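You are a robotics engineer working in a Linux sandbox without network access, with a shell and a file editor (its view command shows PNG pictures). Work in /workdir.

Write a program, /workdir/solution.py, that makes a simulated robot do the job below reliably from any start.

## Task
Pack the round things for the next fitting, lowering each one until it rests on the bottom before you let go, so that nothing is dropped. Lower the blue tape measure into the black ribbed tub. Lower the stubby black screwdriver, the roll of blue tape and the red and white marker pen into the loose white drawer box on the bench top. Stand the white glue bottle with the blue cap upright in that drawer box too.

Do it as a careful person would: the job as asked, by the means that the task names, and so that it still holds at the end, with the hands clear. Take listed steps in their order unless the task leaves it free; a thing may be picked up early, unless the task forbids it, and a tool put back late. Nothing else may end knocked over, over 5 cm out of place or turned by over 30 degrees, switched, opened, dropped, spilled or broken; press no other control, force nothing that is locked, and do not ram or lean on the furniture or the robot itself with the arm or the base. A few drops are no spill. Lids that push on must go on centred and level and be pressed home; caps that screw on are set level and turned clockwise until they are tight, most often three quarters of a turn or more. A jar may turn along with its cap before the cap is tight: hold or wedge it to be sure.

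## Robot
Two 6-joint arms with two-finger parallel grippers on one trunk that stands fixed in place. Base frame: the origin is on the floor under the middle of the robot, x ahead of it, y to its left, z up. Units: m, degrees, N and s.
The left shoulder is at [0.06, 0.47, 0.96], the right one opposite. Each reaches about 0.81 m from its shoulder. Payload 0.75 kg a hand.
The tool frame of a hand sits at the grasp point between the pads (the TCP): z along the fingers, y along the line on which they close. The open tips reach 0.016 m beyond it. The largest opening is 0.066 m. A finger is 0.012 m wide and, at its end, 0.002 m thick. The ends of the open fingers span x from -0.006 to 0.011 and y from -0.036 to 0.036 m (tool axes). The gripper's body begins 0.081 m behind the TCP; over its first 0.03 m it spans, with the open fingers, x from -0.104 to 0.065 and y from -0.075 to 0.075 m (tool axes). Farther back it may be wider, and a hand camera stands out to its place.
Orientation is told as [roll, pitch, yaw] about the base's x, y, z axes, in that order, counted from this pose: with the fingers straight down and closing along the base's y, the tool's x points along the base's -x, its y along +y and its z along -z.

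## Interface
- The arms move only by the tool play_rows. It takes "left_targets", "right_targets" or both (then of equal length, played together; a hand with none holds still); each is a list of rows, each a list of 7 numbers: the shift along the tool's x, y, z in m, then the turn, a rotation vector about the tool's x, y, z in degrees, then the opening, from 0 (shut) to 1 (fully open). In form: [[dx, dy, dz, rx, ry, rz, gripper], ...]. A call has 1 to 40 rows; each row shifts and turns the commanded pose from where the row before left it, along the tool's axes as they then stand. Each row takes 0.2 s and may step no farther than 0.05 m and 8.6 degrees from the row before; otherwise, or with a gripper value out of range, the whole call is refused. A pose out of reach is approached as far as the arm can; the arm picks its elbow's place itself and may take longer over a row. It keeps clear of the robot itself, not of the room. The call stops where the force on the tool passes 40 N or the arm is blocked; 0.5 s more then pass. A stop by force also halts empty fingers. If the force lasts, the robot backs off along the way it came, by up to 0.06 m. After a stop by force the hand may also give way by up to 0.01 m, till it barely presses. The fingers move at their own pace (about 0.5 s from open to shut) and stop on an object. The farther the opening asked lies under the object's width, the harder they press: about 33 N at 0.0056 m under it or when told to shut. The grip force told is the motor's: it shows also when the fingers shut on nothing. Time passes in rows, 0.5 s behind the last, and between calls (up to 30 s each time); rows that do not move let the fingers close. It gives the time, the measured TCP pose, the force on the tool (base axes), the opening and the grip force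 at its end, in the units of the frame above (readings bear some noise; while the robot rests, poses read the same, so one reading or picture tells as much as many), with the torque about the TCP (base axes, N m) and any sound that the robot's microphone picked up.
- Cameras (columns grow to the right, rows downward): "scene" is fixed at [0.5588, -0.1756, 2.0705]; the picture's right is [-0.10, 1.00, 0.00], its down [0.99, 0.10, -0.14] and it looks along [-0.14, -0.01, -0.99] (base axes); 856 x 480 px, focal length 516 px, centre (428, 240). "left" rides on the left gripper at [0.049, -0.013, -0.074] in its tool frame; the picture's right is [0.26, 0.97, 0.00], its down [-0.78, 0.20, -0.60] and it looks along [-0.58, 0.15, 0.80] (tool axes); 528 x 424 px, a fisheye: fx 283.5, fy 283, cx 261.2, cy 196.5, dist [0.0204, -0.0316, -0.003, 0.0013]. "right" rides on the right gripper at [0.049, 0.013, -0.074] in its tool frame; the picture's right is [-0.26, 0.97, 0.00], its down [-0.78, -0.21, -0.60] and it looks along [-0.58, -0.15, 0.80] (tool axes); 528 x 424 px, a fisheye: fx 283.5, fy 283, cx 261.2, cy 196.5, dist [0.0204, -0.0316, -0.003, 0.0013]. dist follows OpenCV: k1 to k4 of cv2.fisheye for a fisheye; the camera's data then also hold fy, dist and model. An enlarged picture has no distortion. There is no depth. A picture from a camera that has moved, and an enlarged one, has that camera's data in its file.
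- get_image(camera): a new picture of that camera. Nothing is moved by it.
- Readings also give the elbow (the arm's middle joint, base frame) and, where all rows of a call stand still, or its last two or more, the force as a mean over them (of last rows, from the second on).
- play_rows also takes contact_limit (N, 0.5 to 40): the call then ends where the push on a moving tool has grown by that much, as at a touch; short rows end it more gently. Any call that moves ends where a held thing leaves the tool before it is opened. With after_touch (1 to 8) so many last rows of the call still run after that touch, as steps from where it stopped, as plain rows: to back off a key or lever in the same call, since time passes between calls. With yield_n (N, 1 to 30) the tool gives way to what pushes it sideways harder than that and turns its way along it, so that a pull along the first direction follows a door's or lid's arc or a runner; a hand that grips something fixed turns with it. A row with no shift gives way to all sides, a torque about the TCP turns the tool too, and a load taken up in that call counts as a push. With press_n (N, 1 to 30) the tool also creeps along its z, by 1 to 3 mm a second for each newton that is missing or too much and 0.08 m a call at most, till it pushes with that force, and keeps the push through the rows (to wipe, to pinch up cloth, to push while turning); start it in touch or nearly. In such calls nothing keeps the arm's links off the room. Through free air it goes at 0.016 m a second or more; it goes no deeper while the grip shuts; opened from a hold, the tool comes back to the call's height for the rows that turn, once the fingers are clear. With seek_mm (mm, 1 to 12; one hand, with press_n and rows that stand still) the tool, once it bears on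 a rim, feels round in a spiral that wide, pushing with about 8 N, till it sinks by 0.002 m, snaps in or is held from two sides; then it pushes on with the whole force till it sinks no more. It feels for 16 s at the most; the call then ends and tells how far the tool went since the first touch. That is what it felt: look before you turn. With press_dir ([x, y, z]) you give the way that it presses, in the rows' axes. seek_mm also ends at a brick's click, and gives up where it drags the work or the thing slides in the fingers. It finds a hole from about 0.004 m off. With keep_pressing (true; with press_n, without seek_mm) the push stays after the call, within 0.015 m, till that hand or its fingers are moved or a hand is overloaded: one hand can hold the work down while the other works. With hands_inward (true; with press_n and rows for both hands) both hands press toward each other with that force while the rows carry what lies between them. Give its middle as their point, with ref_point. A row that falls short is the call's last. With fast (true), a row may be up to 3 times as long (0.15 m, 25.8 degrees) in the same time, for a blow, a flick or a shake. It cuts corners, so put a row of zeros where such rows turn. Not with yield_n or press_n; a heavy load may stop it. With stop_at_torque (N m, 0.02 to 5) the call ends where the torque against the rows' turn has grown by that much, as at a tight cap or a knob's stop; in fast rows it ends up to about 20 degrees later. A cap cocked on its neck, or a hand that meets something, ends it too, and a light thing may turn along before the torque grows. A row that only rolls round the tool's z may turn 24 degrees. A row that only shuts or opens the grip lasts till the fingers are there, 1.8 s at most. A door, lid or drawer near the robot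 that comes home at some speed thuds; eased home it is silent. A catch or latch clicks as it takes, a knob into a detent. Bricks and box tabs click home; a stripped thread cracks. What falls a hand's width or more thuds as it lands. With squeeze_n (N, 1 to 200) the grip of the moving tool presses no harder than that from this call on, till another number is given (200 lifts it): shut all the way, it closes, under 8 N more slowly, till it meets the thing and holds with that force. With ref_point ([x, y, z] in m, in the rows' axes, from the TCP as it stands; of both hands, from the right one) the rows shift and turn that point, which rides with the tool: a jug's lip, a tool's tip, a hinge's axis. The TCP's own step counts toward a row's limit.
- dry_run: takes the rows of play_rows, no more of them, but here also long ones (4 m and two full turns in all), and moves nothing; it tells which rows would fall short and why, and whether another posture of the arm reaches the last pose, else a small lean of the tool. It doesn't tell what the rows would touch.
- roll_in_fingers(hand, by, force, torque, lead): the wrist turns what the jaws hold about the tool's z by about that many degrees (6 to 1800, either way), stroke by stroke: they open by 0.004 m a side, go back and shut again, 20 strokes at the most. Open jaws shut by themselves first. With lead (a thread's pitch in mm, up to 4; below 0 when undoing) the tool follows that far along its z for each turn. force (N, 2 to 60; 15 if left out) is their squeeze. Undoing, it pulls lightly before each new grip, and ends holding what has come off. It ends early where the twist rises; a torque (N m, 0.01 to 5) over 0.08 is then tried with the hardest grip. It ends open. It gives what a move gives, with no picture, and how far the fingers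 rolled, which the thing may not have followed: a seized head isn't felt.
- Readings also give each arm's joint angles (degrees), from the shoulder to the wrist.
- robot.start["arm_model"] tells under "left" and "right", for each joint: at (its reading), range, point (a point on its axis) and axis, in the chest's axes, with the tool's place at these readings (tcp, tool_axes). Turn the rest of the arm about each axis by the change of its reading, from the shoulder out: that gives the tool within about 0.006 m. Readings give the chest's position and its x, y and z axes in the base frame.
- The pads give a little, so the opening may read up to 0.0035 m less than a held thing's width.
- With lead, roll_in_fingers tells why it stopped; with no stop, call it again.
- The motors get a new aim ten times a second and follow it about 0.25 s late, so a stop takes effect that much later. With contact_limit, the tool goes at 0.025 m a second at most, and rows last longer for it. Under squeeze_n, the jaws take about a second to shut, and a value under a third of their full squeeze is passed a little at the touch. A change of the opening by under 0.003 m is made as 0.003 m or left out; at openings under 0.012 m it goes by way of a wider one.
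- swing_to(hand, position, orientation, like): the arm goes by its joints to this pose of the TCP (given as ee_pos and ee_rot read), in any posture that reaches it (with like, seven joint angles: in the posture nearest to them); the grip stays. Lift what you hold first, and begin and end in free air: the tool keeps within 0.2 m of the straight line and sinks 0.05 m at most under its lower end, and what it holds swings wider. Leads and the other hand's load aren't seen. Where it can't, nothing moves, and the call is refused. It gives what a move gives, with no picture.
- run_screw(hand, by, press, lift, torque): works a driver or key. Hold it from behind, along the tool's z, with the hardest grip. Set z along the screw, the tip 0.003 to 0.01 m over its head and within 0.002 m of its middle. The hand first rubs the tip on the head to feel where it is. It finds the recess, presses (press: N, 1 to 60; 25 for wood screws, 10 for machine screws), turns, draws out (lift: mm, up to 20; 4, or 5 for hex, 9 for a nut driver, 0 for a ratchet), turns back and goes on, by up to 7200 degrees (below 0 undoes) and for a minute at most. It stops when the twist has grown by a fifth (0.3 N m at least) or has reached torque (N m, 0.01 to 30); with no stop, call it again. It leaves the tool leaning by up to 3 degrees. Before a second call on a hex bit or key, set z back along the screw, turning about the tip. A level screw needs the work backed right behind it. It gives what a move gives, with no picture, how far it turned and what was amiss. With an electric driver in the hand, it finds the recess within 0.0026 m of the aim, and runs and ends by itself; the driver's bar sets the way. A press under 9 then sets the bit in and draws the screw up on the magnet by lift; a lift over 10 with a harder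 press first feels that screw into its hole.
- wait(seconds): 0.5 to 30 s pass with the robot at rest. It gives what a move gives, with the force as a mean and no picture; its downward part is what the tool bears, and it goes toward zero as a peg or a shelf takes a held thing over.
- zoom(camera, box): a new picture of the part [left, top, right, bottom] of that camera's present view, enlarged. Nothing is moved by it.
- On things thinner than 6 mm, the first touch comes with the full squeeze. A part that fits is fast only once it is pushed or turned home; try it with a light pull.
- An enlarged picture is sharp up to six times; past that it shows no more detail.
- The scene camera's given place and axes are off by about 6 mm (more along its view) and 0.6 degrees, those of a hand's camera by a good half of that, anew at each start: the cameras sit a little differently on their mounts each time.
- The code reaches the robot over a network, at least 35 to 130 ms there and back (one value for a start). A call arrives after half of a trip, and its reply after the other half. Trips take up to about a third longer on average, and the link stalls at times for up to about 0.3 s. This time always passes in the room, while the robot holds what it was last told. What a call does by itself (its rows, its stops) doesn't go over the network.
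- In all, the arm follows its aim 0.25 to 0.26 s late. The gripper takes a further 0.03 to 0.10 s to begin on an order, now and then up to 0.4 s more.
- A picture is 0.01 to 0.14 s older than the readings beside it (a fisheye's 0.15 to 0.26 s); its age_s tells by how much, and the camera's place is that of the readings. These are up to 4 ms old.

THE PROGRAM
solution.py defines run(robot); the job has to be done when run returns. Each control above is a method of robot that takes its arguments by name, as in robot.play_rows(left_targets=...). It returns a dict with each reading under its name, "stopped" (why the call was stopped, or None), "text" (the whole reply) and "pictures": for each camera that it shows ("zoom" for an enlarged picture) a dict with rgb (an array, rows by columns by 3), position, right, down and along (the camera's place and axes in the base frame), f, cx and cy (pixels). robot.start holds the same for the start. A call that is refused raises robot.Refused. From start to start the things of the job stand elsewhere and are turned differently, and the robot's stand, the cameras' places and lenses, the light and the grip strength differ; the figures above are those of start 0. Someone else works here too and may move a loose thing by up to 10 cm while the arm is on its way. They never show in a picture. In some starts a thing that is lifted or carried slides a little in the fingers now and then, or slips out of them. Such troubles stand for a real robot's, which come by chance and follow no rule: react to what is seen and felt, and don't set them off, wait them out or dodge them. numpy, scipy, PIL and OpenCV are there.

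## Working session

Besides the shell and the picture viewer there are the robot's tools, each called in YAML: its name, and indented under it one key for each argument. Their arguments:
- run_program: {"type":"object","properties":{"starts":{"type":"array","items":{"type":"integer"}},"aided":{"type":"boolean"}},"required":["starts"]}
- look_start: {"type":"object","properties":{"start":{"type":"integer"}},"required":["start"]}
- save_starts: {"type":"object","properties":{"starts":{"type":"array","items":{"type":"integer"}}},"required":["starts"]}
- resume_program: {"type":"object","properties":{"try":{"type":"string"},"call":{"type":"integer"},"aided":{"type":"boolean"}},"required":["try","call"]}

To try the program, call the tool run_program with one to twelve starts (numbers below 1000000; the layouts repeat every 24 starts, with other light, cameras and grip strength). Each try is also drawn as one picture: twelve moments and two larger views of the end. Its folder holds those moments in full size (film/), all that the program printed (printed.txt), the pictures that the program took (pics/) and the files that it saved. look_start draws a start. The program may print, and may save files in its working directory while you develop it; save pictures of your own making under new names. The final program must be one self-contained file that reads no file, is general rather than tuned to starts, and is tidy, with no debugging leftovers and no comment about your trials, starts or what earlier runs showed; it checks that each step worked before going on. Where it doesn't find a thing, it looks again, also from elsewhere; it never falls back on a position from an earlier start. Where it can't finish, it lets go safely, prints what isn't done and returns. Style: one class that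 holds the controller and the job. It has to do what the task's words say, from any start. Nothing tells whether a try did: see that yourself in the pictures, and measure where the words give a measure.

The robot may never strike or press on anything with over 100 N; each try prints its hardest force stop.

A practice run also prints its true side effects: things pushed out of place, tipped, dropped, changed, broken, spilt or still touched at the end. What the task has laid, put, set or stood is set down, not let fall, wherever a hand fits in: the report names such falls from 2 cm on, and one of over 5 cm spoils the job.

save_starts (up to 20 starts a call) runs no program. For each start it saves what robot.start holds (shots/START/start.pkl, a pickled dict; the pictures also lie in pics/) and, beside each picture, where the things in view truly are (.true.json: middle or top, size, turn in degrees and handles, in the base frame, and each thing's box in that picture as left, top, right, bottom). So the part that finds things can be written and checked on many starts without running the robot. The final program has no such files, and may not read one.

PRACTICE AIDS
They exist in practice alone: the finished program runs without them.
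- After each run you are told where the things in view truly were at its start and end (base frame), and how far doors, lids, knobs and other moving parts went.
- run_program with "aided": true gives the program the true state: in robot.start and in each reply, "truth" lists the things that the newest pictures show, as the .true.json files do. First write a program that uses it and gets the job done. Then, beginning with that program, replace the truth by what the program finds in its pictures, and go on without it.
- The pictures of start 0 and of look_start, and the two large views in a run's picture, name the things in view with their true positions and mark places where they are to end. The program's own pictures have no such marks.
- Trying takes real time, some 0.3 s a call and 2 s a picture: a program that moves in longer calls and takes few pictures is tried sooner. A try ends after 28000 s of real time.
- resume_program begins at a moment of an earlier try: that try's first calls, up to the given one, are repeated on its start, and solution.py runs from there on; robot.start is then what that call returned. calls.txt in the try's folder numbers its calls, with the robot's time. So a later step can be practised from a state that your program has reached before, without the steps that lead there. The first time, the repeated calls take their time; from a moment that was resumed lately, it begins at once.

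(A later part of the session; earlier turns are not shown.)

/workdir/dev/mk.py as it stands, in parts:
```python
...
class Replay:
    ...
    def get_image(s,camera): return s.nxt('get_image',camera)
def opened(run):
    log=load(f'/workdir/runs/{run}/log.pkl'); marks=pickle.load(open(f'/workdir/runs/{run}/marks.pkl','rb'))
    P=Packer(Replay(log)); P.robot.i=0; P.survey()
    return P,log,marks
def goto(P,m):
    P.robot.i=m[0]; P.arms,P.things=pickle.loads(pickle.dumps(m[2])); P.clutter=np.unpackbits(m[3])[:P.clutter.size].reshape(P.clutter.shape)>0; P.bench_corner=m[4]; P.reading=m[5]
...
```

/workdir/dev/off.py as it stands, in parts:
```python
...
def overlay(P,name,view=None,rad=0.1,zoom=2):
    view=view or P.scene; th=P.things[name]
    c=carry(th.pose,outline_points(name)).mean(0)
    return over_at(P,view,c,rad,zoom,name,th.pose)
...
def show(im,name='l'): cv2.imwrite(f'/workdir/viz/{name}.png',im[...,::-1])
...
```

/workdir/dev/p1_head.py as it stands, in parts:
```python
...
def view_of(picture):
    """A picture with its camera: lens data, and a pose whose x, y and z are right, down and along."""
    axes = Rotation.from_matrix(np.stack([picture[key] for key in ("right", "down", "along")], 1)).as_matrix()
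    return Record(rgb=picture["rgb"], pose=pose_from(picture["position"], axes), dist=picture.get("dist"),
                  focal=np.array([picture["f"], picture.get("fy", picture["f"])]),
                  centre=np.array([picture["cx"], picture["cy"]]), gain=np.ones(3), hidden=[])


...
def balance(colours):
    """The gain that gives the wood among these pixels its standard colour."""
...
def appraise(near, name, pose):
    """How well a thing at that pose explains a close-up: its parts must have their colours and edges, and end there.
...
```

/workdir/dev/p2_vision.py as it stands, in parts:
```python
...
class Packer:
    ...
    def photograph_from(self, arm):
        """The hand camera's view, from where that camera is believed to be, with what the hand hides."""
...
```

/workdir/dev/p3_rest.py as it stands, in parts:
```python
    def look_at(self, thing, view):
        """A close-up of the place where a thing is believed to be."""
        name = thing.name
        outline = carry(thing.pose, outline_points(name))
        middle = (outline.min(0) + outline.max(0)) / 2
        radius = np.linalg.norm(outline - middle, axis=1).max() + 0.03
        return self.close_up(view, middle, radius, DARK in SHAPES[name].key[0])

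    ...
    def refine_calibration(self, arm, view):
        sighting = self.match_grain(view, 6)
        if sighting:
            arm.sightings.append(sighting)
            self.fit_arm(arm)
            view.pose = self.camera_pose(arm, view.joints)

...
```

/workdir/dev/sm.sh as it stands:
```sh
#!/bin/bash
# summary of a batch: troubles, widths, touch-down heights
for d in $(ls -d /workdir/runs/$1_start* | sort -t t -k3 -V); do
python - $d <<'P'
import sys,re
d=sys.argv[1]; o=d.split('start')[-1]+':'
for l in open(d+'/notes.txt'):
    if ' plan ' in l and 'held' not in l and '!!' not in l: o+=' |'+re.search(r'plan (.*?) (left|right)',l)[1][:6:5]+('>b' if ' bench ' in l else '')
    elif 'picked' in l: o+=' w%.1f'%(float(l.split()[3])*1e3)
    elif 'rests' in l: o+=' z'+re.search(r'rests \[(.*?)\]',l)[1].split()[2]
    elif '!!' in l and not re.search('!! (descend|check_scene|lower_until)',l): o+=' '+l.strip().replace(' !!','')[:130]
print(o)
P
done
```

run_program:
  starts: [3000,3001,3002,3003,3004,3005,3006,3007,3008,3009,3010,3011]

```text
start 3000: the program ran to its end; ended at 428 s after 246 calls; force stops 0; side effects: none; picture: runs/034_start3000/film.png
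truly, at the start (base frame, m): tape measure middle [0.579, -0.294, 0.853], turned 94.0 degrees; ribbed tub middle [0.382, -0.168, 0.855], turned -4.0 degrees; stubby screwdriver middle [0.455, -0.418, 0.836], turned 84.0 degrees; drawer box middle [0.65, 0.05, 0.87], turned -90.0 degrees; masking tape middle [0.359, 0.338, 0.832], turned -177.0 degrees; marker pen middle [0.352, 0.017, 0.829], turned -23.0 degrees; glue bottle middle [0.523, 0.384, 0.902], turned -99.0 degrees; glue bottle cap middle [0.523, 0.384, 0.976], turned -99.0 degrees
truly, at the end (base frame, m): tape measure middle [0.383, -0.169, 0.857], turned 135.0 degrees; ribbed tub middle [0.382, -0.168, 0.855], turned -4.0 degrees; stubby screwdriver middle [0.704, 0.201, 0.844], turned 5.0 degrees; drawer box middle [0.65, 0.05, 0.87], turned -90.0 degrees; masking tape middle [0.609, 0.076, 0.84], turned -119.0 degrees; marker pen middle [0.62, 0.17, 0.837], turned -30.0 degrees; glue bottle middle [0.615, 0.248, 0.91], turned -114.0 degrees
truly, parts that move: left release lever of the drawer box slides from 0 (shut) to 4 (open) mm: -0 at the start, -0 to -0 on the way, -0 at the end; first runner screw slides from 0 (shut) to 12 (open) mm: 0 at the start, 0 to 0 on the way, 0 at the end; second runner screw slides from 0 (shut) to 12 (open) mm: 0 at the start, 0 to 0 on the way, 0 at the end; right release lever of the drawer box slides from 0 (shut) to 4 (open) mm: -0 at the start, -0 to -0 on the way, -0 at the end; drill chuck turns from 0 (shut) to 360 (open) degrees: 0 at the start, 0 to 0 on the way, 0 at the end; drill battery release button turns from 0 (shut) to 12 (open) degrees: -0 at the start, -0 to -0 on the way, -0 at the end; third runner screw slides from 0 (shut) to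 12 (open) mm: 0 at the start, 0 to 0 on the way, 0 at the end; first nail slides from 0 (shut) to 14 (open) mm: 0 at the start, 0 to 0 on the way, 0 at the end

start 3001: the program ran to its end; ended at 352 s after 209 calls; force stops 0; side effects: none; picture: runs/034_start3001/film.png
truly, at the start (base frame, m): tape measure middle [0.421, -0.33, 0.853], turned -83.0 degrees; ribbed tub middle [0.33, -0.143, 0.855], turned 0.0 degrees; stubby screwdriver middle [0.288, -0.34, 0.836], turned 156.0 degrees; drawer box middle [0.643, 0.033, 0.87], turned 85.0 degrees; masking tape middle [0.332, 0.332, 0.832], turned -27.0 degrees; marker pen middle [0.354, 0.061, 0.829], turned 35.0 degrees; glue bottle middle [0.404, 0.479, 0.902], turned -146.0 degrees; glue bottle cap middle [0.404, 0.479, 0.976], turned -146.0 degrees
truly, at the end (base frame, m): tape measure middle [0.334, -0.141, 0.857], turned 15.0 degrees; ribbed tub middle [0.33, -0.143, 0.855], turned 0.0 degrees; stubby screwdriver middle [0.633, -0.073, 0.844], turned 15.0 degrees; drawer box middle [0.643, 0.033, 0.87], turned 85.0 degrees; masking tape middle [0.602, 0.059, 0.84], turned 46.0 degrees; marker pen middle [0.621, 0.164, 0.837], turned -15.0 degrees; glue bottle middle [0.603, 0.226, 0.91], turned 165.0 degrees
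truly, parts that move: right release lever of the drawer box slides from 0 (shut) to 4 (open) mm: -0 at the start, -0 to -0 on the way, -0 at the end; first runner screw slides from 0 (shut) to 12 (open) mm: 0 at the start, 0 to 0 on the way, 0 at the end; second runner screw slides from 0 (shut) to 12 (open) mm: 0 at the start, 0 to 0 on the way, 0 at the end; left release lever of the drawer box slides from 0 (shut) to 4 (open) mm: -0 at the start, -0 to -0 on the way, -0 at the end; third runner screw slides from 0 (shut) to 12 (open) mm: 0 at the start, 0 to 0 on the way, 0 at the end; drill chuck turns from 0 (shut) to 360 (open) degrees: 0 at the start, 0 to 0 on the way, 0 at the end; drill battery release button turns from 0 (shut) to 12 (open) degrees: -0 at the start, -0 to -0 on the way, -0 at the end; drill trigger slides from 0 (shut) to 8 (open) mm: -0 at the start, -0 to -0 on the way, -0 at the end

start 3002: the program ran to its end; ended at 391 s after 224 calls; force stops 0; side effects: none; picture: runs/034_start3002/film.png
truly, at the start (base frame, m): tape measure middle [0.44, -0.348, 0.853], turned -122.0 degrees; ribbed tub middle [0.336, -0.163, 0.855], turned 86.0 degrees; stubby screwdriver middle [0.316, -0.367, 0.836], turned 54.0 degrees; drawer box middle [0.6, 0.05, 0.87], turned -90.0 degrees; masking tape middle [0.326, 0.202, 0.832], turned -128.0 degrees; marker pen middle [0.303, 0.002, 0.829], turned -55.0 degrees; glue bottle middle [0.451, 0.491, 0.902], turned -165.0 degrees; glue bottle cap middle [0.451, 0.491, 0.976], turned -165.0 degrees
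truly, at the end (base frame, m): tape measure middle [0.341, -0.163, 0.857], turned 150.0 degrees; ribbed tub middle [0.336, -0.163, 0.855], turned 86.0 degrees; stubby screwdriver middle [0.54, -0.108, 0.844], turned 91.0 degrees; drawer box middle [0.6, 0.05, 0.87], turned -90.0 degrees; masking tape middle [0.548, 0.057, 0.84], turned -172.0 degrees; marker pen middle [0.589, 0.183, 0.837], turned 1.0 degrees; glue bottle middle [0.492, 0.227, 0.91], turned 100.0 degrees; glue bottle cap middle [0.492, 0.227, 0.984], turned 100.0 degrees
truly, parts that move: left release lever of the drawer box slides from 0 (shut) to 4 (open) mm: -0 at the start, -0 to -0 on the way, -0 at the end; first runner screw slides from 0 (shut) to 12 (open) mm: 0 at the start, 0 to 0 on the way, 0 at the end; right release lever of the drawer box slides from 0 (shut) to 4 (open) mm: -0 at the start, -0 to -0 on the way, -0 at the end; second runner screw slides from 0 (shut) to 12 (open) mm: 0 at the start, 0 to 0 on the way, 0 at the end; second nail slides from 0 (shut) to 14 (open) mm: 0 at the start, 0 to 0 on the way, 0 at the end; drill chuck turns from 0 (shut) to 360 (open) degrees: 0 at the start, 0 to 0 on the way, 0 at the end; drill battery release button turns from 0 (shut) to 12 (open) degrees: -0 at the start, -0 to -0 on the way, -0 at the end; drill trigger slides from 0 (shut) to 8 (open) mm: -0 at the start, -0 to -0 on the way, -0 at the end
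Trouble: the marker is no longer where it was

start 3003: the program ran to its end; ended at 383 s after 207 calls; force stops 0; side effects: none; picture: runs/034_start3003/film.png
truly, at the start (base frame, m): tape measure middle [0.594, -0.292, 0.853], turned -95.0 degrees; ribbed tub middle [0.38, -0.131, 0.855], turned 108.0 degrees; stubby screwdriver middle [0.34, -0.388, 0.836], turned 100.0 degrees; drawer box middle [0.65, 0.05, 0.87], turned -90.0 degrees; masking tape middle [0.381, 0.345, 0.832], turned 174.0 degrees; marker pen middle [0.401, 0.071, 0.829], turned -103.0 degrees; glue bottle middle [0.515, 0.415, 0.902], turned -88.0 degrees; glue bottle cap middle [0.515, 0.415, 0.976], turned -88.0 degrees; side panel middle [0.645, -0.55, 0.835], turned -90.0 degrees
truly, at the end (base frame, m): tape measure middle [0.378, -0.132, 0.857], turned 150.0 degrees; ribbed tub middle [0.38, -0.131, 0.855], turned 108.0 degrees; stubby screwdriver middle [0.635, -0.068, 0.844], turned 16.0 degrees; drawer box middle [0.65, 0.05, 0.87], turned -90.0 degrees; masking tape middle [0.605, 0.075, 0.84], turned 123.0 degrees; marker pen middle [0.589, 0.185, 0.837], turned 149.0 degrees; glue bottle middle [0.639, 0.233, 0.91], turned -133.0 degrees
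truly, parts that move: left release lever of the drawer box slides from 0 (shut) to 4 (open) mm: -0 at the start, -0 to -0 on the way, -0 at the end; first runner screw slides from 0 (shut) to 12 (open) mm: 0 at the start, 0 to 0 on the way, 0 at the end; second runner screw slides from 0 (shut) to 12 (open) mm: 0 at the start, 0 to 0 on the way, 0 at the end; right release lever of the drawer box slides from 0 (shut) to 4 (open) mm: -0 at the start, -0 to -0 on the way, -0 at the end; drill chuck turns from 0 (shut) to 360 (open) degrees: 0 at the start, 0 to 0 on the way, 0 at the end; drill battery release button turns from 0 (shut) to 12 (open) degrees: -0 at the start, -0 to -0 on the way, -0 at the end; drill trigger slides from 0 (shut) to 8 (open) mm: -0 at the start, -0 to -0 on the way, -0 at the end; first nail slides from 0 (shut) to 14 (open) mm: 0 at the start, 0 to 0 on the way, 0 at the end

start 3004: the program ran to its end; ended at 425 s after 222 calls; force stops 0; side effects: none; picture: runs/034_start3004/film.png
truly, at the start (base frame, m): tape measure middle [0.341, -0.286, 0.853], turned 79.0 degrees; ribbed tub middle [0.276, -0.056, 0.855], turned -94.0 degrees; stubby screwdriver middle [0.289, -0.172, 0.836], turned -5.0 degrees; drawer box middle [0.55, 0.1, 0.87], turned -90.0 degrees; masking tape middle [0.285, 0.32, 0.832], turned 13.0 degrees; marker pen middle [0.292, 0.127, 0.829], turned 23.0 degrees; glue bottle middle [0.262, 0.475, 0.902], turned -159.0 degrees; glue bottle cap middle [0.262, 0.475, 0.976], turned -159.0 degrees
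truly, at the end (base frame, m): tape measure middle [0.274, -0.055, 0.857], turned 15.0 degrees; ribbed tub middle [0.276, -0.056, 0.855], turned -94.0 degrees; stubby screwdriver middle [0.539, -0.02, 0.844], turned 11.0 degrees; drawer box middle [0.55, 0.1, 0.87], turned -90.0 degrees; masking tape middle [0.565, 0.251, 0.84], turned 33.0 degrees; marker pen middle [0.505, 0.132, 0.837], turned -30.0 degrees; glue bottle middle [0.457, 0.038, 0.91], turned -145.0 degrees; glue bottle cap middle [0.457, 0.038, 0.984], turned -145.0 degrees
truly, parts that move: first runner screw slides from 0 (shut) to 12 (open) mm: 0 at the start, 0 to 0 on the way, 0 at the end; second runner screw slides from 0 (shut) to 12 (open) mm: 0 at the start, 0 to 0 on the way, 0 at the end; third runner screw slides from 0 (shut) to 12 (open) mm: 0 at the start, 0 to 0 on the way, 0 at the end; right release lever of the drawer box slides from 0 (shut) to 4 (open) mm: -0 at the start, -0 to -0 on the way, -0 at the end; first nail slides from 0 (shut) to 14 (open) mm: 0 at the start, 0 to 0 on the way, 0 at the end; drill chuck turns from 0 (shut) to 360 (open) degrees: 0 at the start, 0 to 0 on the way, 0 at the end; drill battery release button turns from 0 (shut) to 12 (open) degrees: -0 at the start, -0 to -0 on the way, -0 at the end; drill trigger slides from 0 (shut) to 8 (open) mm: -0 at the start, -0 to -0 on the way, -0 at the end
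Trouble: the tape roll is no longer where it was

start 3005: the program ran to its end; ended at 360 s after 212 calls; force stops 0; side effects: none; picture: runs/034_start3005/film.png
truly, at the start (base frame, m): tape measure middle [0.581, -0.267, 0.853], turned 3.0 degrees; ribbed tub middle [0.371, -0.153, 0.855], turned 3.0 degrees; stubby screwdriver middle [0.44, -0.371, 0.836], turned 172.0 degrees; drawer box middle [0.65, 0.05, 0.87], turned -90.0 degrees; masking tape middle [0.371, 0.205, 0.832], turned -117.0 degrees; marker pen middle [0.356, 0.031, 0.829], turned 0.0 degrees; glue bottle middle [0.454, 0.424, 0.902], turned -169.0 degrees; glue bottle cap middle [0.454, 0.424, 0.976], turned -169.0 degrees
truly, at the end (base frame, m): tape measure middle [0.37, -0.149, 0.857], turned 0.0 degrees; ribbed tub middle [0.371, -0.153, 0.855], turned 3.0 degrees; stubby screwdriver middle [0.563, -0.104, 0.844], turned 1.0 degrees; drawer box middle [0.65, 0.05, 0.87], turned -90.0 degrees; masking tape middle [0.591, 0.06, 0.84], turned -165.0 degrees; marker pen middle [0.616, 0.166, 0.837], turned -14.0 degrees; glue bottle middle [0.625, 0.228, 0.91], turned 151.0 degrees
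truly, parts that move: left release lever of the drawer box slides from 0 (shut) to 4 (open) mm: -0 at the start, -0 to -0 on the way, -0 at the end; first runner screw slides from 0 (shut) to 12 (open) mm: 0 at the start, 0 to 0 on the way, 0 at the end; second runner screw slides from 0 (shut) to 12 (open) mm: 0 at the start, 0 to 0 on the way, 0 at the end; right release lever of the drawer box slides from 0 (shut) to 4 (open) mm: -0 at the start, -0 to -0 on the way, -0 at the end; drill chuck turns from 0 (shut) to 360 (open) degrees: 0 at the start, 0 to 0 on the way, 0 at the end; third runner screw slides from 0 (shut) to 12 (open) mm: 0 at the start, 0 to 0 on the way, 0 at the end; drill battery release button turns from 0 (shut) to 12 (open) degrees: -0 at the start, -0 to -0 on the way, -0 at the end; first nail slides from 0 (shut) to 14 (open) mm: 0 at the start, 0 to 0 on the way, 0 at the end

start 3006: the program ran to its end; ended at 483 s after 253 calls; force stops 0; side effects: none; picture: runs/034_start3006/film.png
truly, at the start (base frame, m): tape measure middle [0.348, -0.174, 0.853], turned 159.0 degrees; ribbed tub middle [0.322, -0.018, 0.855], turned -161.0 degrees; stubby screwdriver middle [0.454, -0.279, 0.836], turned -176.0 degrees; drawer box middle [0.615, 0.157, 0.87], turned 86.0 degrees; masking tape middle [0.324, 0.343, 0.832], turned 156.0 degrees; marker pen middle [0.296, 0.142, 0.829], turned 45.0 degrees; glue bottle middle [0.457, 0.512, 0.902], turned -49.0 degrees; glue bottle cap middle [0.457, 0.512, 0.976], turned -49.0 degrees; side panel middle [0.595, -0.45, 0.835], turned -90.0 degrees
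truly, at the end (base frame, m): tape measure middle [0.318, -0.016, 0.857], turned -15.0 degrees; ribbed tub middle [0.322, -0.018, 0.855], turned -161.0 degrees; stubby screwdriver middle [0.631, 0.238, 0.844], turned -20.0 degrees; drawer box middle [0.615, 0.157, 0.87], turned 86.0 degrees; masking tape middle [0.545, 0.135, 0.84], turned 71.0 degrees; marker pen middle [0.557, 0.307, 0.837], turned 31.0 degrees; glue bottle middle [0.681, 0.331, 0.91], turned -120.0 degrees
truly, parts that move: left release lever of the drawer box slides from 0 (shut) to 4 (open) mm: -0 at the start, -0 to -0 on the way, -0 at the end; first runner screw slides from 0 (shut) to 12 (open) mm: 0 at the start, 0 to 0 on the way, 0 at the end; second runner screw slides from 0 (shut) to 12 (open) mm: 0 at the start, 0 to 0 on the way, 0 at the end; third runner screw slides from 0 (shut) to 12 (open) mm: 0 at the start, 0 to 0 on the way, 0 at the end; first nail slides from 0 (shut) to 14 (open) mm: 0 at the start, 0 to 0 on the way, 0 at the end; drill chuck turns from 0 (shut) to 360 (open) degrees: 0 at the start, 0 to 0 on the way, 0 at the end
Trouble: the screwdriver can't be reached

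start 3007: the program ran to its end; ended at 582 s after 299 calls; force stops 0; side effects: none; picture: runs/034_start3007/film.png
truly, at the start (base frame, m): tape measure middle [0.399, -0.281, 0.853], turned 170.0 degrees; ribbed tub middle [0.304, -0.166, 0.855], turned -174.0 degrees; stubby screwdriver middle [0.444, -0.376, 0.836], turned -168.0 degrees; drawer box middle [0.6, 0.05, 0.87], turned -90.0 degrees; masking tape middle [0.324, 0.349, 0.832], turned -141.0 degrees; marker pen middle [0.311, 0.002, 0.829], turned 118.0 degrees; glue bottle middle [0.498, 0.436, 0.902], turned -17.0 degrees; glue bottle cap middle [0.498, 0.436, 0.976], turned -17.0 degrees
truly, at the end (base frame, m): tape measure middle [0.301, -0.166, 0.857], turned 135.0 degrees; ribbed tub middle [0.304, -0.166, 0.855], turned -174.0 degrees; stubby screwdriver middle [0.539, -0.107, 0.844], turned 92.0 degrees; drawer box middle [0.6, 0.05, 0.87], turned -90.0 degrees; masking tape middle [0.544, 0.056, 0.84], turned -88.0 degrees; marker pen middle [0.311, 0.002, 0.829], turned 118.0 degrees; glue bottle middle [0.498, 0.436, 0.902], turned -17.0 degrees; glue bottle cap middle [0.498, 0.436, 0.976], turned -17.0 degrees
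truly, parts that move: left release lever of the drawer box slides from 0 (shut) to 4 (open) mm: -0 at the start, -0 to -0 on the way, -0 at the end; first runner screw slides from 0 (shut) to 12 (open) mm: 0 at the start, 0 to 0 on the way, 0 at the end; second runner screw slides from 0 (shut) to 12 (open) mm: 0 at the start, 0 to 0 on the way, 0 at the end; right release lever of the drawer box slides from 0 (shut) to 4 (open) mm: -0 at the start, -0 to -0 on the way, -0 at the end; third runner screw slides from 0 (shut) to 12 (open) mm: 0 at the start, 0 to 0 on the way, 0 at the end; first nail slides from 0 (shut) to 14 (open) mm: 0 at the start, 0 to 0 on the way, 0 at the end; drill chuck turns from 0 (shut) to 360 (open) degrees: 0 at the start, 0 to 0 on the way, 0 at the end; drill battery release button turns from 0 (shut) to 12 (open) degrees: -0 at the start, -0 to -0 on the way, -0 at the end
Trouble: the screwdriver is no longer where it was
Trouble: the marker is no longer where it was
Trouble: the marker is no longer where it was
Trouble: the marker is no longer where it was
Trouble: the marker is no longer where it was
Trouble: the marker is no longer where it was
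Trouble: the marker is no longer where it was
Trouble: the marker is no longer where it was
Trouble: the marker is no longer where it was
Trouble: the glue bottle is no longer where it was
Trouble: the glue bottle is no longer where it was
Trouble: the glue bottle is no longer where it was
Trouble: the glue bottle is no longer where it was
Trouble: the glue bottle is no longer where it was
Trouble: the glue bottle is no longer where it was
Trouble: the glue bottle is no longer where it was
Trouble: the glue bottle is no longer where it was
Not done: the marker has not been set down in the box.
Not done: the glue bottle has not been set down in the box.

start 3008: the program ran to its end; ended at 450 s after 265 calls; force stops 0; side effects: none; picture: runs/034_start3008/film.png
truly, at the start (base frame, m): tape measure middle [0.417, -0.321, 0.853], turned 64.0 degrees; ribbed tub middle [0.33, -0.15, 0.855], turned -90.0 degrees; stubby screwdriver middle [0.306, -0.282, 0.836], turned 118.0 degrees; drawer box middle [0.6, 0.05, 0.87], turned -90.0 degrees; masking tape middle [0.331, 0.296, 0.832], turned -171.0 degrees; marker pen middle [0.294, 0.083, 0.829], turned 136.0 degrees; glue bottle middle [0.46, 0.405, 0.902], turned 5.0 degrees; glue bottle cap middle [0.46, 0.405, 0.976], turned 5.0 degrees
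truly, at the end (base frame, m): tape measure middle [0.327, -0.15, 0.857], turned 0.0 degrees; ribbed tub middle [0.33, -0.15, 0.855], turned -90.0 degrees; stubby screwdriver middle [0.585, -0.074, 0.844], turned 17.0 degrees; drawer box middle [0.6, 0.05, 0.87], turned -90.0 degrees; masking tape middle [0.545, 0.057, 0.84], turned 134.0 degrees; marker pen middle [0.557, 0.167, 0.837], turned 150.0 degrees; glue bottle middle [0.601, 0.23, 0.91], turned -36.0 degrees
truly, parts that move: left release lever of the drawer box slides from 0 (shut) to 4 (open) mm: -0 at the start, -0 to -0 on the way, -0 at the end; first runner screw slides from 0 (shut) to 12 (open) mm: 0 at the start, 0 to 0 on the way, 0 at the end; second runner screw slides from 0 (shut) to 12 (open) mm: 0 at the start, 0 to 0 on the way, 0 at the end; right release lever of the drawer box slides from 0 (shut) to 4 (open) mm: -0 at the start, -0 to -0 on the way, -0 at the end; first nail slides from 0 (shut) to 14 (open) mm: 0 at the start, 0 to 0 on the way, 0 at the end; second nail slides from 0 (shut) to 14 (open) mm: 0 at the start, 0 to 0 on the way, 0 at the end; drill chuck turns from 0 (shut) to 360 (open) degrees: 0 at the start, 0 to 0 on the way, 0 at the end; drill battery release button turns from 0 (shut) to 12 (open) degrees: -0 at the start, -0 to -0 on the way, -0 at the end
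Trouble: the box is no longer where it was
Trouble: the box is no longer where it was
Trouble: the box is no longer where it was
Trouble: the box is no longer where it was
Trouble: the box is no longer where it was
Trouble: the box is no longer where it was

start 3009: the program ran to its end; ended at 445 s after 252 calls; force stops 0; side effects: none; picture: runs/034_start3009/film.png
truly, at the start (base frame, m): tape measure middle [0.445, -0.28, 0.853], turned 67.0 degrees; ribbed tub middle [0.309, -0.081, 0.855], turned -5.0 degrees; stubby screwdriver middle [0.315, -0.33, 0.836], turned 141.0 degrees; drawer box middle [0.678, 0.096, 0.87], turned 86.0 degrees; masking tape middle [0.411, 0.349, 0.832], turned 87.0 degrees; marker pen middle [0.377, 0.156, 0.829], turned -124.0 degrees; glue bottle middle [0.425, 0.549, 0.902], turned -149.0 degrees; glue bottle cap middle [0.425, 0.549, 0.976], turned -149.0 degrees
truly, at the end (base frame, m): tape measure middle [0.308, -0.081, 0.857], turned 15.0 degrees; ribbed tub middle [0.309, -0.081, 0.855], turned -5.0 degrees; stubby screwdriver middle [0.712, 0.239, 0.844], turned 1.0 degrees; drawer box middle [0.678, 0.096, 0.87], turned 86.0 degrees; masking tape middle [0.623, 0.097, 0.84], turned 3.0 degrees; marker pen middle [0.637, 0.192, 0.837], turned -30.0 degrees; glue bottle middle [0.615, 0.28, 0.91], turned 166.0 degrees
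truly, parts that move: first runner screw slides from 0 (shut) to 12 (open) mm: 0 at the start, 0 to 0 on the way, 0 at the end; second runner screw slides from 0 (shut) to 12 (open) mm: 0 at the start, 0 to 0 on the way, 0 at the end; third runner screw slides from 0 (shut) to 12 (open) mm: 0 at the start, 0 to 0 on the way, 0 at the end; left release lever of the drawer box slides from 0 (shut) to 4 (open) mm: -0 at the start, -0 to -0 on the way, -0 at the end; first nail slides from 0 (shut) to 14 (open) mm: 0 at the start, 0 to 0 on the way, 0 at the end; second nail slides from 0 (shut) to 14 (open) mm: 0 at the start, 0 to 0 on the way, 0 at the end; drill chuck turns from 0 (shut) to 360 (open) degrees: 0 at the start, 0 to 0 on the way, 0 at the end; drill battery release button turns from 0 (shut) to 12 (open) degrees: -0 at the start, -0 to -0 on the way, -0 at the end
Trouble: the tape roll is no longer where it was

start 3010: the program ran to its end; ended at 810 s after 362 calls; force stops 0; side effects: none; picture: runs/034_start3010/film.png
truly, at the start (base frame, m): tape measure middle [0.415, -0.214, 0.853], turned -125.0 degrees; ribbed tub middle [0.259, -0.051, 0.855], turned 80.0 degrees; stubby screwdriver middle [0.219, -0.241, 0.836], turned 87.0 degrees; drawer box middle [0.55, 0.1, 0.87], turned -90.0 degrees; masking tape middle [0.251, 0.252, 0.832], turned -85.0 degrees; marker pen middle [0.243, 0.106, 0.829], turned -73.0 degrees; glue bottle middle [0.276, 0.439, 0.902], turned -72.0 degrees; glue bottle cap middle [0.276, 0.439, 0.976], turned -72.0 degrees
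truly, at the end (base frame, m): tape measure middle [0.259, -0.05, 0.857], turned 165.0 degrees; ribbed tub middle [0.259, -0.051, 0.855], turned 80.0 degrees; stubby screwdriver middle [0.497, -0.05, 0.844], turned -92.0 degrees; drawer box middle [0.55, 0.1, 0.87], turned -90.0 degrees; masking tape middle [0.481, 0.136, 0.84], turned 66.0 degrees; marker pen middle [0.527, 0.241, 0.837], turned -59.0 degrees; glue bottle middle [0.595, 0.266, 0.91], turned -122.0 degrees
truly, parts that move: first runner screw slides from 0 (shut) to 12 (open) mm: 0 at the start, 0 to 0 on the way, 0 at the end; second runner screw slides from 0 (shut) to 12 (open) mm: 0 at the start, 0 to 0 on the way, 0 at the end; third runner screw slides from 0 (shut) to 12 (open) mm: 0 at the start, 0 to 0 on the way, 0 at the end; right release lever of the drawer box slides from 0 (shut) to 4 (open) mm: -0 at the start, -0 to -0 on the way, -0 at the end; first nail slides from 0 (shut) to 14 (open) mm: 0 at the start, 0 to 0 on the way, 0 at the end; drill chuck turns from 0 (shut) to 360 (open) degrees: 0 at the start, 0 to 0 on the way, 0 at the end; drill battery release button turns from 0 (shut) to 12 (open) degrees: -0 at the start, -0 to -0 on the way, -0 at the end; drill trigger slides from 0 (shut) to 8 (open) mm: -0 at the start, -0 to -0 on the way, -0 at the end
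Trouble: the screwdriver can't be reached
Trouble: the screwdriver can't be reached
Trouble: the screwdriver can't be reached
Trouble: the screwdriver can't be reached
Trouble: the screwdriver can't be reached

start 3011: the program ran to its end; ended at 361 s after 208 calls; force stops 0; side effects: none; picture: runs/034_start3011/film.png
truly, at the start (base frame, m): tape measure middle [0.439, -0.319, 0.853], turned 6.0 degrees; ribbed tub middle [0.331, -0.136, 0.855], turned -14.0 degrees; stubby screwdriver middle [0.304, -0.279, 0.836], turned 128.0 degrees; drawer box middle [0.6, 0.05, 0.87], turned -90.0 degrees; masking tape middle [0.308, 0.177, 0.832], turned -146.0 degrees; marker pen middle [0.309, 0.01, 0.829], turned 151.0 degrees; glue bottle middle [0.42, 0.462, 0.902], turned 122.0 degrees; glue bottle cap middle [0.42, 0.462, 0.976], turned 122.0 degrees
truly, at the end (base frame, m): tape measure middle [0.33, -0.134, 0.857], turned 15.0 degrees; ribbed tub middle [0.331, -0.136, 0.855], turned -14.0 degrees; stubby screwdriver middle [0.589, -0.066, 0.844], turned 17.0 degrees; drawer box middle [0.6, 0.05, 0.87], turned -90.0 degrees; masking tape middle [0.544, 0.059, 0.84], turned 178.0 degrees; marker pen middle [0.555, 0.169, 0.837], turned 149.0 degrees; glue bottle middle [0.588, 0.231, 0.91], turned 58.0 degrees
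truly, parts that move: left release lever of the drawer box slides from 0 (shut) to 4 (open) mm: -0 at the start, -0 to -0 on the way, -0 at the end; first runner screw slides from 0 (shut) to 12 (open) mm: 0 at the start, 0 to 0 on the way, 0 at the end; second runner screw slides from 0 (shut) to 12 (open) mm: 0 at the start, 0 to 0 on the way, 0 at the end; right release lever of the drawer box slides from 0 (shut) to 4 (open) mm: -0 at the start, -0 to -0 on the way, -0 at the end; drill chuck turns from 0 (shut) to 360 (open) degrees: 0 at the start, 0 to 0 on the way, 0 at the end; drill battery release button turns from 0 (shut) to 12 (open) degrees: -0 at the start, -0 to -0 on the way, -0 at the end; drill trigger slides from 0 (shut) to 8 (open) mm: -0 at the start, -0 to -0 on the way, -0 at the end; direction switch slides from 0 (shut) to 8 (open) mm: 0 at the start, 0 to 0 on the way, 0 at the end
```

```bash
cd /workdir/dev; ./sm.sh 034; cat mk.py; cat /workdir/runs/034_start3007/notes.txt | cut -c1-190 | sed -n 1,60p
```

```text
3000: |tm w31.6 z-1. |sd>b w33.5 z-1.6 |sd w34.8 z0.1 |tr w16.5 z-0.1 |mr w15.7 z-0.8 |gb w27.3 z-1.5
3001: |tm w31.6 z-1.6 |sd w34.0 z0.6 |tr w16.2 z-1.1 |mr w15.5 z-2.8 |gb w27.5 z-1.4
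3002: |tm w31.6 z-0.8 |sd w33.7 z-0.6 |tr w17.2 z-2.8 |mr [147 267s] pick_up the marker is no longer where it was |mr w15.6 z-2.8 |gb w27.5 z-1.9
3003: |tm w31.7 z0.4 |sd w33.8 z-0.7 |tr w16.4 z-0.7 |mr w15.3 z2.8 |gb w27.3 z-1.6
3004: |tm w31.6 z-0.8 |sd w35.4 z3.5 |tr [111 224s] pick_up the tape roll is no longer where it was |tr w15.6 z-1.5 |mr w15.6 z-0.8 |gb w27.5 z1.9
3005: |tm w31.6 z-1.7 |sd w33.7 z-1.9 |tr w16.0 z-2.3 |mr w15.6 z-5.3 |gb w27.4 z-1.8
3006: |tm w31.6 z-1.6 [67 113s] plan the screwdriver can't be reached |sd>b w5.1 z-2. |sd w33.8 z-0.4 |tr w16.2 z-0.1 |mr w15.4 z-2.3 |gb w27.5 z-1.5
3007: |tm w31.7 z-1.9 |sd [70 130s] pick_up the screwdriver is no longer where it was |sd w34.3 z0.5 |tr w17.9 z-2.3 |mr [151 282s] pick_up the marker is no longer where it was |mr [159 304s] pick_up the marker is no longer where it was |mr [167 324s] pick_up the marker is no longer where it was |mr [175 345s] pick_up the marker is no longer where it was |mr [183 363s] pick_up the marker is no longer where it was |mr [191 381s] pick_up the marker is no longer where it was |mr [199 400s] pick_up the marker is no longer where it was |mr [207 418s] pick_up the marker is no longer where it was |gb [220 440s] pick_up the glue bottle is no longer where it was |gb [229 457s] pick_up the glue bottle is no longer where it was |gb [242 480s] pick_up the glue bottle is no longer where it was |gb [251 497s] pick_up the glue bottle is no longer where it was |gb [259 513s] pick_up the glue bottle is no longer where it was |gb [267 530s] pick_up the glue bottle is no longer where it was |gb [280 553s] pick_up the glue bottle is no longer where it was |gb [294 576s] pick_up the glue bottle is no longer where it was
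3008: |tm w31.6 z-1.6 |sd w34.0 z1.3 |tr w15.6 z-1.8 |mr w15.6 z-2.1 |gb w27.6 [190 330s] put_down the box is no longer where it was [199 345s] put_down the box is no longer where it was [208 360s] put_down the box is no longer where it was [218 377s] put_down the box is no longer where it was [227 391s] put_down the box is no longer where it was [236 405s] put_down the box is no longer where it was z-1.8
3009: |tm w31.6 z-0.9 |sd>b w34.5 z0.6 |sd w33.9 z-0.8 |tr [143 260s] pick_up the tape roll is no longer where it was |tr w18.3 z-0.2 |mr w15.4 z-0.4 |gb w27.8 z2.6
3010: |tm w31.6 z-2.3 [67 113s] search screwdriver [89 164s] plan the screwdriver can't be reached [93 164s] search screwdriver [115 247s] plan the screwdriver can't be reached |tr w17.3 z-1.6 |mr w15.6 z-0.8 [191 417s] search screwdriver [213 467s] plan the screwdriver can't be reached [217 467s] search screwdriver [239 537s] plan the screwdriver can't be reached [243 537s] search screwdriver [265 606s] plan the screwdriver can't be reached [269 606s] search screwdriver |sd w5.2 z-2.2 |gb w27.7 z2.9
3011: |tm w31.7 z-0.3 |sd w33.7 z-0.2 |tr w17.8 z-1.6 |mr w15.4 z0.9 |gb w27.5 z-0.4
"""replay helpers for tail_dev logs"""
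from off import *
np.set_printoptions(suppress=True,linewidth=200,precision=3)
class Replay:
    def __init__(s,log): s.log=log; s.start=log[0][2]; s.i=0
    def nxt(s,n,cam=None):
        while not (s.log[s.i][0]==n and (cam is None or s.log[s.i][1].get('camera')==cam)): s.i+=1
        s.i+=1; return s.log[s.i-1][2]
    def zoom(s,**k): return s.nxt('zoom')
    def get_image(s,camera): return s.nxt('get_image',camera)
def opened(run):
    log=load(f'/workdir/runs/{run}/log.pkl'); marks=pickle.load(open(f'/workdir/runs/{run}/marks.pkl','rb'))
    P=Packer(Replay(log)); P.robot.i=0; P.survey()
    return P,log,marks
def goto(P,m):
    P.robot.i=m[0]; P.arms,P.things=pickle.loads(pickle.dumps(m[2])); P.clutter=np.unpackbits(m[3])[:P.clutter.size].reshape(P.clutter.shape)>0; P.bench_corner=m[4]; P.reading=m[5]
def true_at(log,i):
    t=log[i][2].get('truth'); 
    t=t['things'] if isinstance(t,dict) else t
    return {x['name']:x for x in t or []}
def track(run):
    log=pickle.load(open(f'/workdir/runs/{run}/log.pkl','rb')); last={}
    for i in range(len(log)):
        if not log[i][2].get('pictures'): continue
        for n,x in true_at(log,i).items():
            if n in last and np.linalg.norm(np.subtract(x['centre'],last[n][1]['centre']))>0.004 and x['centre'][2]<0.92 and 'cap' not in n:
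                if last[n][1]['centre'][2]<0.92: print(run,last[n][0],i,n,last[n][1]['centre'],last[n][1].get('yaw'),'->',x['centre'],x.get('yaw'),x.get('tilt'))
            last[n]=(i,x)
if __name__=='__main__':
    for r in sys.argv[1:]: track(r)
[9 7s] survey {'box': 0.0, 'tape r': 0.96, 'marker': 0.87, 'tape m': 0.82, 'screwd': 0.79, 'glue b': 0.71, 'tub': 0.62}
[31 64s] plan tape measure right tub cost 1.2 lean 0 [ 0.405 -0.261  0.867] [ 0.305 -0.147  0.824]
[38 74s] descended [ 0.1  0.8 -0. ] [1.9, 0.7, 5.2]
[41 78s] picked 0.0317 32.4
[49 88s] descended [-0.  -0.2 -0.5] [0.6, 1.2, 3.0]
[59 98s] rests [ 0.8  0.5 -1.9] [2.0, 2.8, -0.5]
[67 109s] survey {'box': 0.0, 'tape r': 1.04, 'marker': 0.97, 'screwd': 0.86, 'tub': 0.83, 'glue b': 0.81, 'tape m': 0.0}
[67 109s] plan screwdriver right box cost 4.1 lean 14 [ 0.477 -0.348  0.843] [ 0.519 -0.1    0.844]
[70 130s] !! check_scene the screwdriver is no longer where it was
[70 130s] !! pick_up the screwdriver is no longer where it was
[75 134s] survey {'box': 0.0, 'tape r': 1.05, 'marker': 0.98, 'tub': 0.83, 'glue b': 0.82, 'screwd': 0.78, 'tape m': 0.0}
[75 134s] plan screwdriver right box cost 3.1 lean 14 [ 0.443 -0.412  0.841] [ 0.543 -0.088  0.844]
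[82 162s] descended [ 0.9 -0.8  1.1] [2.2, -0.9, 5.4]
[85 166s] picked 0.0343 32.5
[93 179s] descended [-0.3 -0.7 -0.7] [-23.0, -13.3, -2.1]
[103 189s] rests [ 0.8 -0.2  0.5] [4.3, 2.5, 0.2]
[111 201s] survey {'box': 0.0, 'tape r': 1.04, 'marker': 0.98, 'screwd': 0.92, 'tub': 0.83, 'glue b': 0.81, 'tape m': 0.0}
[111 201s] plan tape roll left box cost 1.3 lean 24 [0.375 0.372 0.844] [0.543 0.08  0.828]
[118 227s] descended [-0.4 -0.5 -0.4] [2.3, 1.8, 7.6]
[121 231s] picked 0.0179 22.3
[129 243s] descended [ 0.8 -0.   2.2] [4.5, -4.3, 5.8]
[140 256s] rests [ 0.8 -1.3 -2.3] [2.2, -0.2, -1.5]
[148 266s] survey {'box': 0.0, 'tape r': 1.01, 'marker': 0.97, 'screwd': 0.92, 'tub': 0.83, 'glue b': 0.82, 'tape m': 0.0}
[148 266s] plan marker left box cost 0.2 lean 14 [0.315 0.022 0.84 ] [0.555 0.188 0.837]
[151 282s] !! check_scene the marker is no longer where it was
[151 282s] !! pick_up the marker is no longer where it was
[156 287s] survey {'box': 0.0, 'tape r': 1.01, 'marker': 0.98, 'screwd': 0.92, 'tub': 0.83, 'glue b': 0.83, 'tape m': 0.0}
[156 287s] plan marker left box cost 0.2 lean 14 [0.315 0.022 0.84 ] [0.555 0.188 0.837]
[159 304s] !! check_scene the marker is no longer where it was
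[159 304s] !! pick_up the marker is no longer where it was
[164 308s] survey {'box': 0.0, 'tape r': 1.01, 'marker': 0.97, 'screwd': 0.92, 'tub': 0.83, 'glue b': 0.82, 'tape m': 0.0}
[164 308s] plan marker left box cost 0.2 lean 14 [0.315 0.022 0.84 ] [0.555 0.188 0.837]
[167 324s] !! check_scene the marker is no longer where it was
[167 324s] !! pick_up the marker is no longer where it was
[172 328s] survey {'box': 0.0, 'tape r': 1.01, 'marker': 0.97, 'screwd': 0.92, 'tub': 0.83, 'glue b': 0.82, 'tape m': 0.0}
[172 328s] plan marker left box cost 0.2 lean 14 [0.315 0.022 0.84 ] [0.555 0.188 0.837]
[175 345s] !! check_scene the marker is no longer where it was
[175 345s] !! pick_up the marker is no longer where it was
[180 349s] survey {'box': 0.0, 'tape r': 1.01, 'marker': 0.97, 'screwd': 0.92, 'tub': 0.83, 'glue b': 0.83, 'tape m': 0.0}
[180 349s] plan marker left box cost 0.2 lean 14 [0.315 0.022 0.84 ] [0.555 0.188 0.837]
[183 363s] !! check_scene the marker is no longer where it was
[183 363s] !! pick_up the marker is no longer where it was
[188 367s] survey {'box': 0.0, 'tape r': 1.01, 'marker': 0.97, 'screwd': 0.92, 'tub': 0.83, 'glue b': 0.82, 'tape m': 0.0}
[188 367s] plan marker left box cost 0.2 lean 14 [0.315 0.022 0.84 ] [0.555 0.188 0.837]
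[191 381s] !! check_scene the marker is no longer where it was
[191 381s] !! pick_up the marker is no longer where it was
[196 385s] survey {'box': 0.0, 'tape r': 1.01, 'marker': 0.98, 'screwd': 0.92, 'tub': 0.83, 'glue b': 0.82, 'tape m': 0.0}
[196 385s] plan marker left box cost 0.2 lean 14 [0.315 0.022 0.84 ] [0.555 0.188 0.837]
[199 400s] !! check_scene the marker is no longer where it was
[199 400s] !! pick_up the marker is no longer where it was
[204 404s] survey {'box': 0.0, 'tape r': 1.01, 'marker': 0.98, 'screwd': 0.92, 'tub': 0.83, 'glue b': 0.83, 'tape m': 0.0}
[204 404s] plan marker left box cost 0.2 lean 14 [0.315 0.022 0.84 ] [0.555 0.188 0.837]
[207 418s] !! check_scene the marker is no longer where it was
[207 418s] !! pick_up the marker is no longer where it was
[212 422s] survey {'box': 0.0, 'tape r': 1.01, 'marker': 0.97, 'screwd': 0.92, 'tub': 0.83, 'glue b': 0.82, 'tape m': 0.0}
[212 422s] plan glue bottle left box cost 0.0 lean 30 [0.5   0.453 0.966] [0.567 0.188 0.828]
[219 440s] descended [0.  0.2 0. ] [1.8, -0.2, 7.9]
[220 440s] !! pick_up the glue bottle is no longer where it was
[226 446s] survey {'box': 0.0, 'tape r': 1.01, 'marker': 0.97, 'screwd': 0.92, 'tub': 0.83, 'glue b': 0.82, 'tape m': 0.0}
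[226 446s] plan glue bottle left box cost 0.0 lean 30 [0.5   0.453 0.966] [0.567 0.188 0.828]
```

View /workdir/runs/034_start3007/film.png

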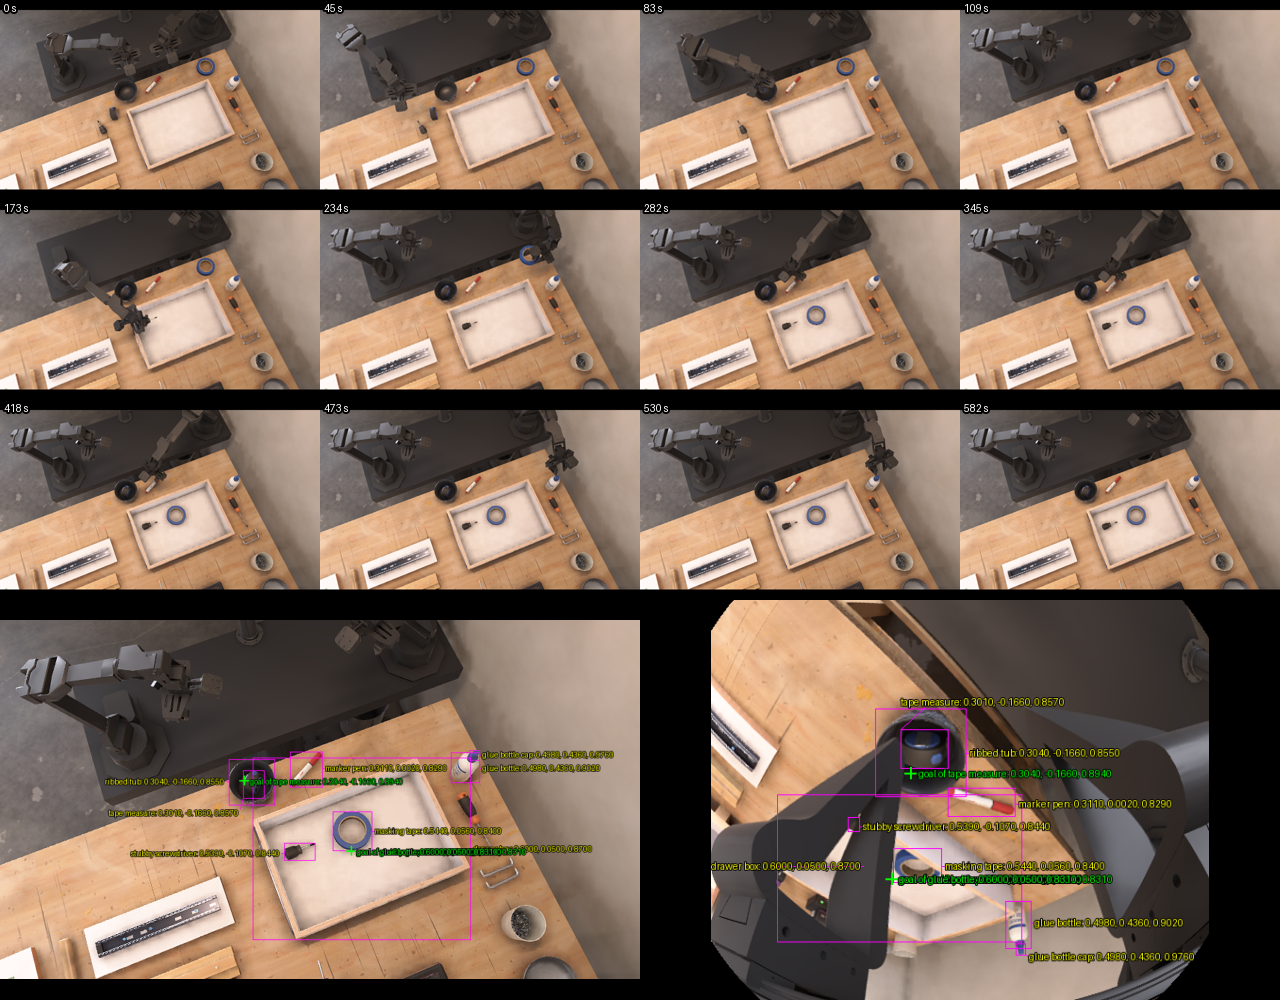

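```bash
cd /workdir/dev; cat > q1.py <<'E'
from mk import *
P,log,marks=opened('034_start3007')
ims=[]
ch=[m for m in marks if m[1]=='check']
print([(m[0],m[6]) for m in ch])
for m in [ch[6],ch[7],ch[-1]]:
    goto(P,m); hand,name=m[6]; arm=P.arms[hand]
    ov=view_of(P.robot.get_image(camera='scene')['pictures']['scene']); ov.gain=P.scene.gain
    v=P.photograph_from(arm); n0=len(arm.sightings); P.refine_calibration(arm,v)
    th=P.things[name]
    print(m[0],name,'gain',arm.gain,'own',balance(v.rgb),'sight',n0,len(arm.sightings),appraise(P.look_at(th,ov),name,th.pose),appraise(P.look_at(th,v),name,th.pose))
    raw=cv2.resize(v.rgb,(500,400))
    ims.append(np.hstack([raw]+overlay(P,name,v,0.1,2)))
show(np.vstack(ims),'q1')
E
python q1.py
```

```text
[(32, ('right', 'tape measure')), (44, ('right', 'tub')), (68, ('right', 'screwdriver')), (76, ('right', 'screwdriver')), (88, ('right', 'box')), (112, ('left', 'tape roll')), (124, ('left', 'box')), (149, ('left', 'marker')), (157, ('left', 'marker')), (165, ('left', 'marker')), (173, ('left', 'marker')), (181, ('left', 'marker')), (189, ('left', 'marker')), (197, ('left', 'marker')), (205, ('left', 'marker')), (213, ('left', 'glue bottle')), (227, ('left', 'glue bottle')), (235, ('left', 'glue bottle')), (249, ('left', 'glue bottle')), (257, ('left', 'glue bottle')), (265, ('left', 'glue bottle')), (273, ('left', 'glue bottle')), (287, ('left', 'glue bottle'))]Traceback (most recent call last):
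  File "/workdir/dev/q1.py", line 11, in <module>
    print(m[0],name,'gain',arm.gain,'own',balance(v.rgb),'sight',n0,len(arm.sightings),appraise(P.look_at(th,ov),name,th.pose),appraise(P.look_at(th,v),name,th.pose))
                                                                                                ~~~~~~~~~^^^^^^^
  File "/workdir/dev/_all.py", line 740, in look_at
    name = thing.name
           ^^^^^^^^^^
AttributeError: 'types.SimpleNamespace' object has no attribute 'name'
```

View /workdir/viz/q1.png

```text
The path /workdir/viz/q1.png does not exist. Please provide a valid path.
```

```bash
cd /workdir/dev; sed -i 's/\[ch\[6\],ch\[7\],ch\[-1\]\]/[ch[7],ch[15],ch[-1]]/' q1.py; python q1.py | tail -3
```

```text
149 marker gain [1.173 1.296 1.173] own [1.25  1.489 1.357] sight 6 7 namespace(score=np.float64(0.43531870384911286), seen=np.float32(0.99999994), bare=np.float32(0.0)) namespace(score=np.float64(0.4537752488463147), seen=np.float32(0.7357624), bare=np.float32(0.46536043))
213 glue bottle gain [1.173 1.296 1.173] own [0.979 1.061 0.931] sight 13 14 namespace(score=np.float64(0.6775937450590853), seen=np.float32(1.0), bare=np.float32(0.045804992)) namespace(score=np.float64(0.4031695449821827), seen=np.float32(0.78434753), bare=np.float32(0.18827136))
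287 glue bottle gain [1.173 1.296 1.173] own [0.99  1.085 0.96 ] sight 20 21 namespace(score=np.float64(0.6735517271964592), seen=np.float32(1.0), bare=np.float32(0.04489796)) namespace(score=np.float64(0.4061451385623353), seen=np.float32(0.7974708), bare=np.float32(0.19161752))
```

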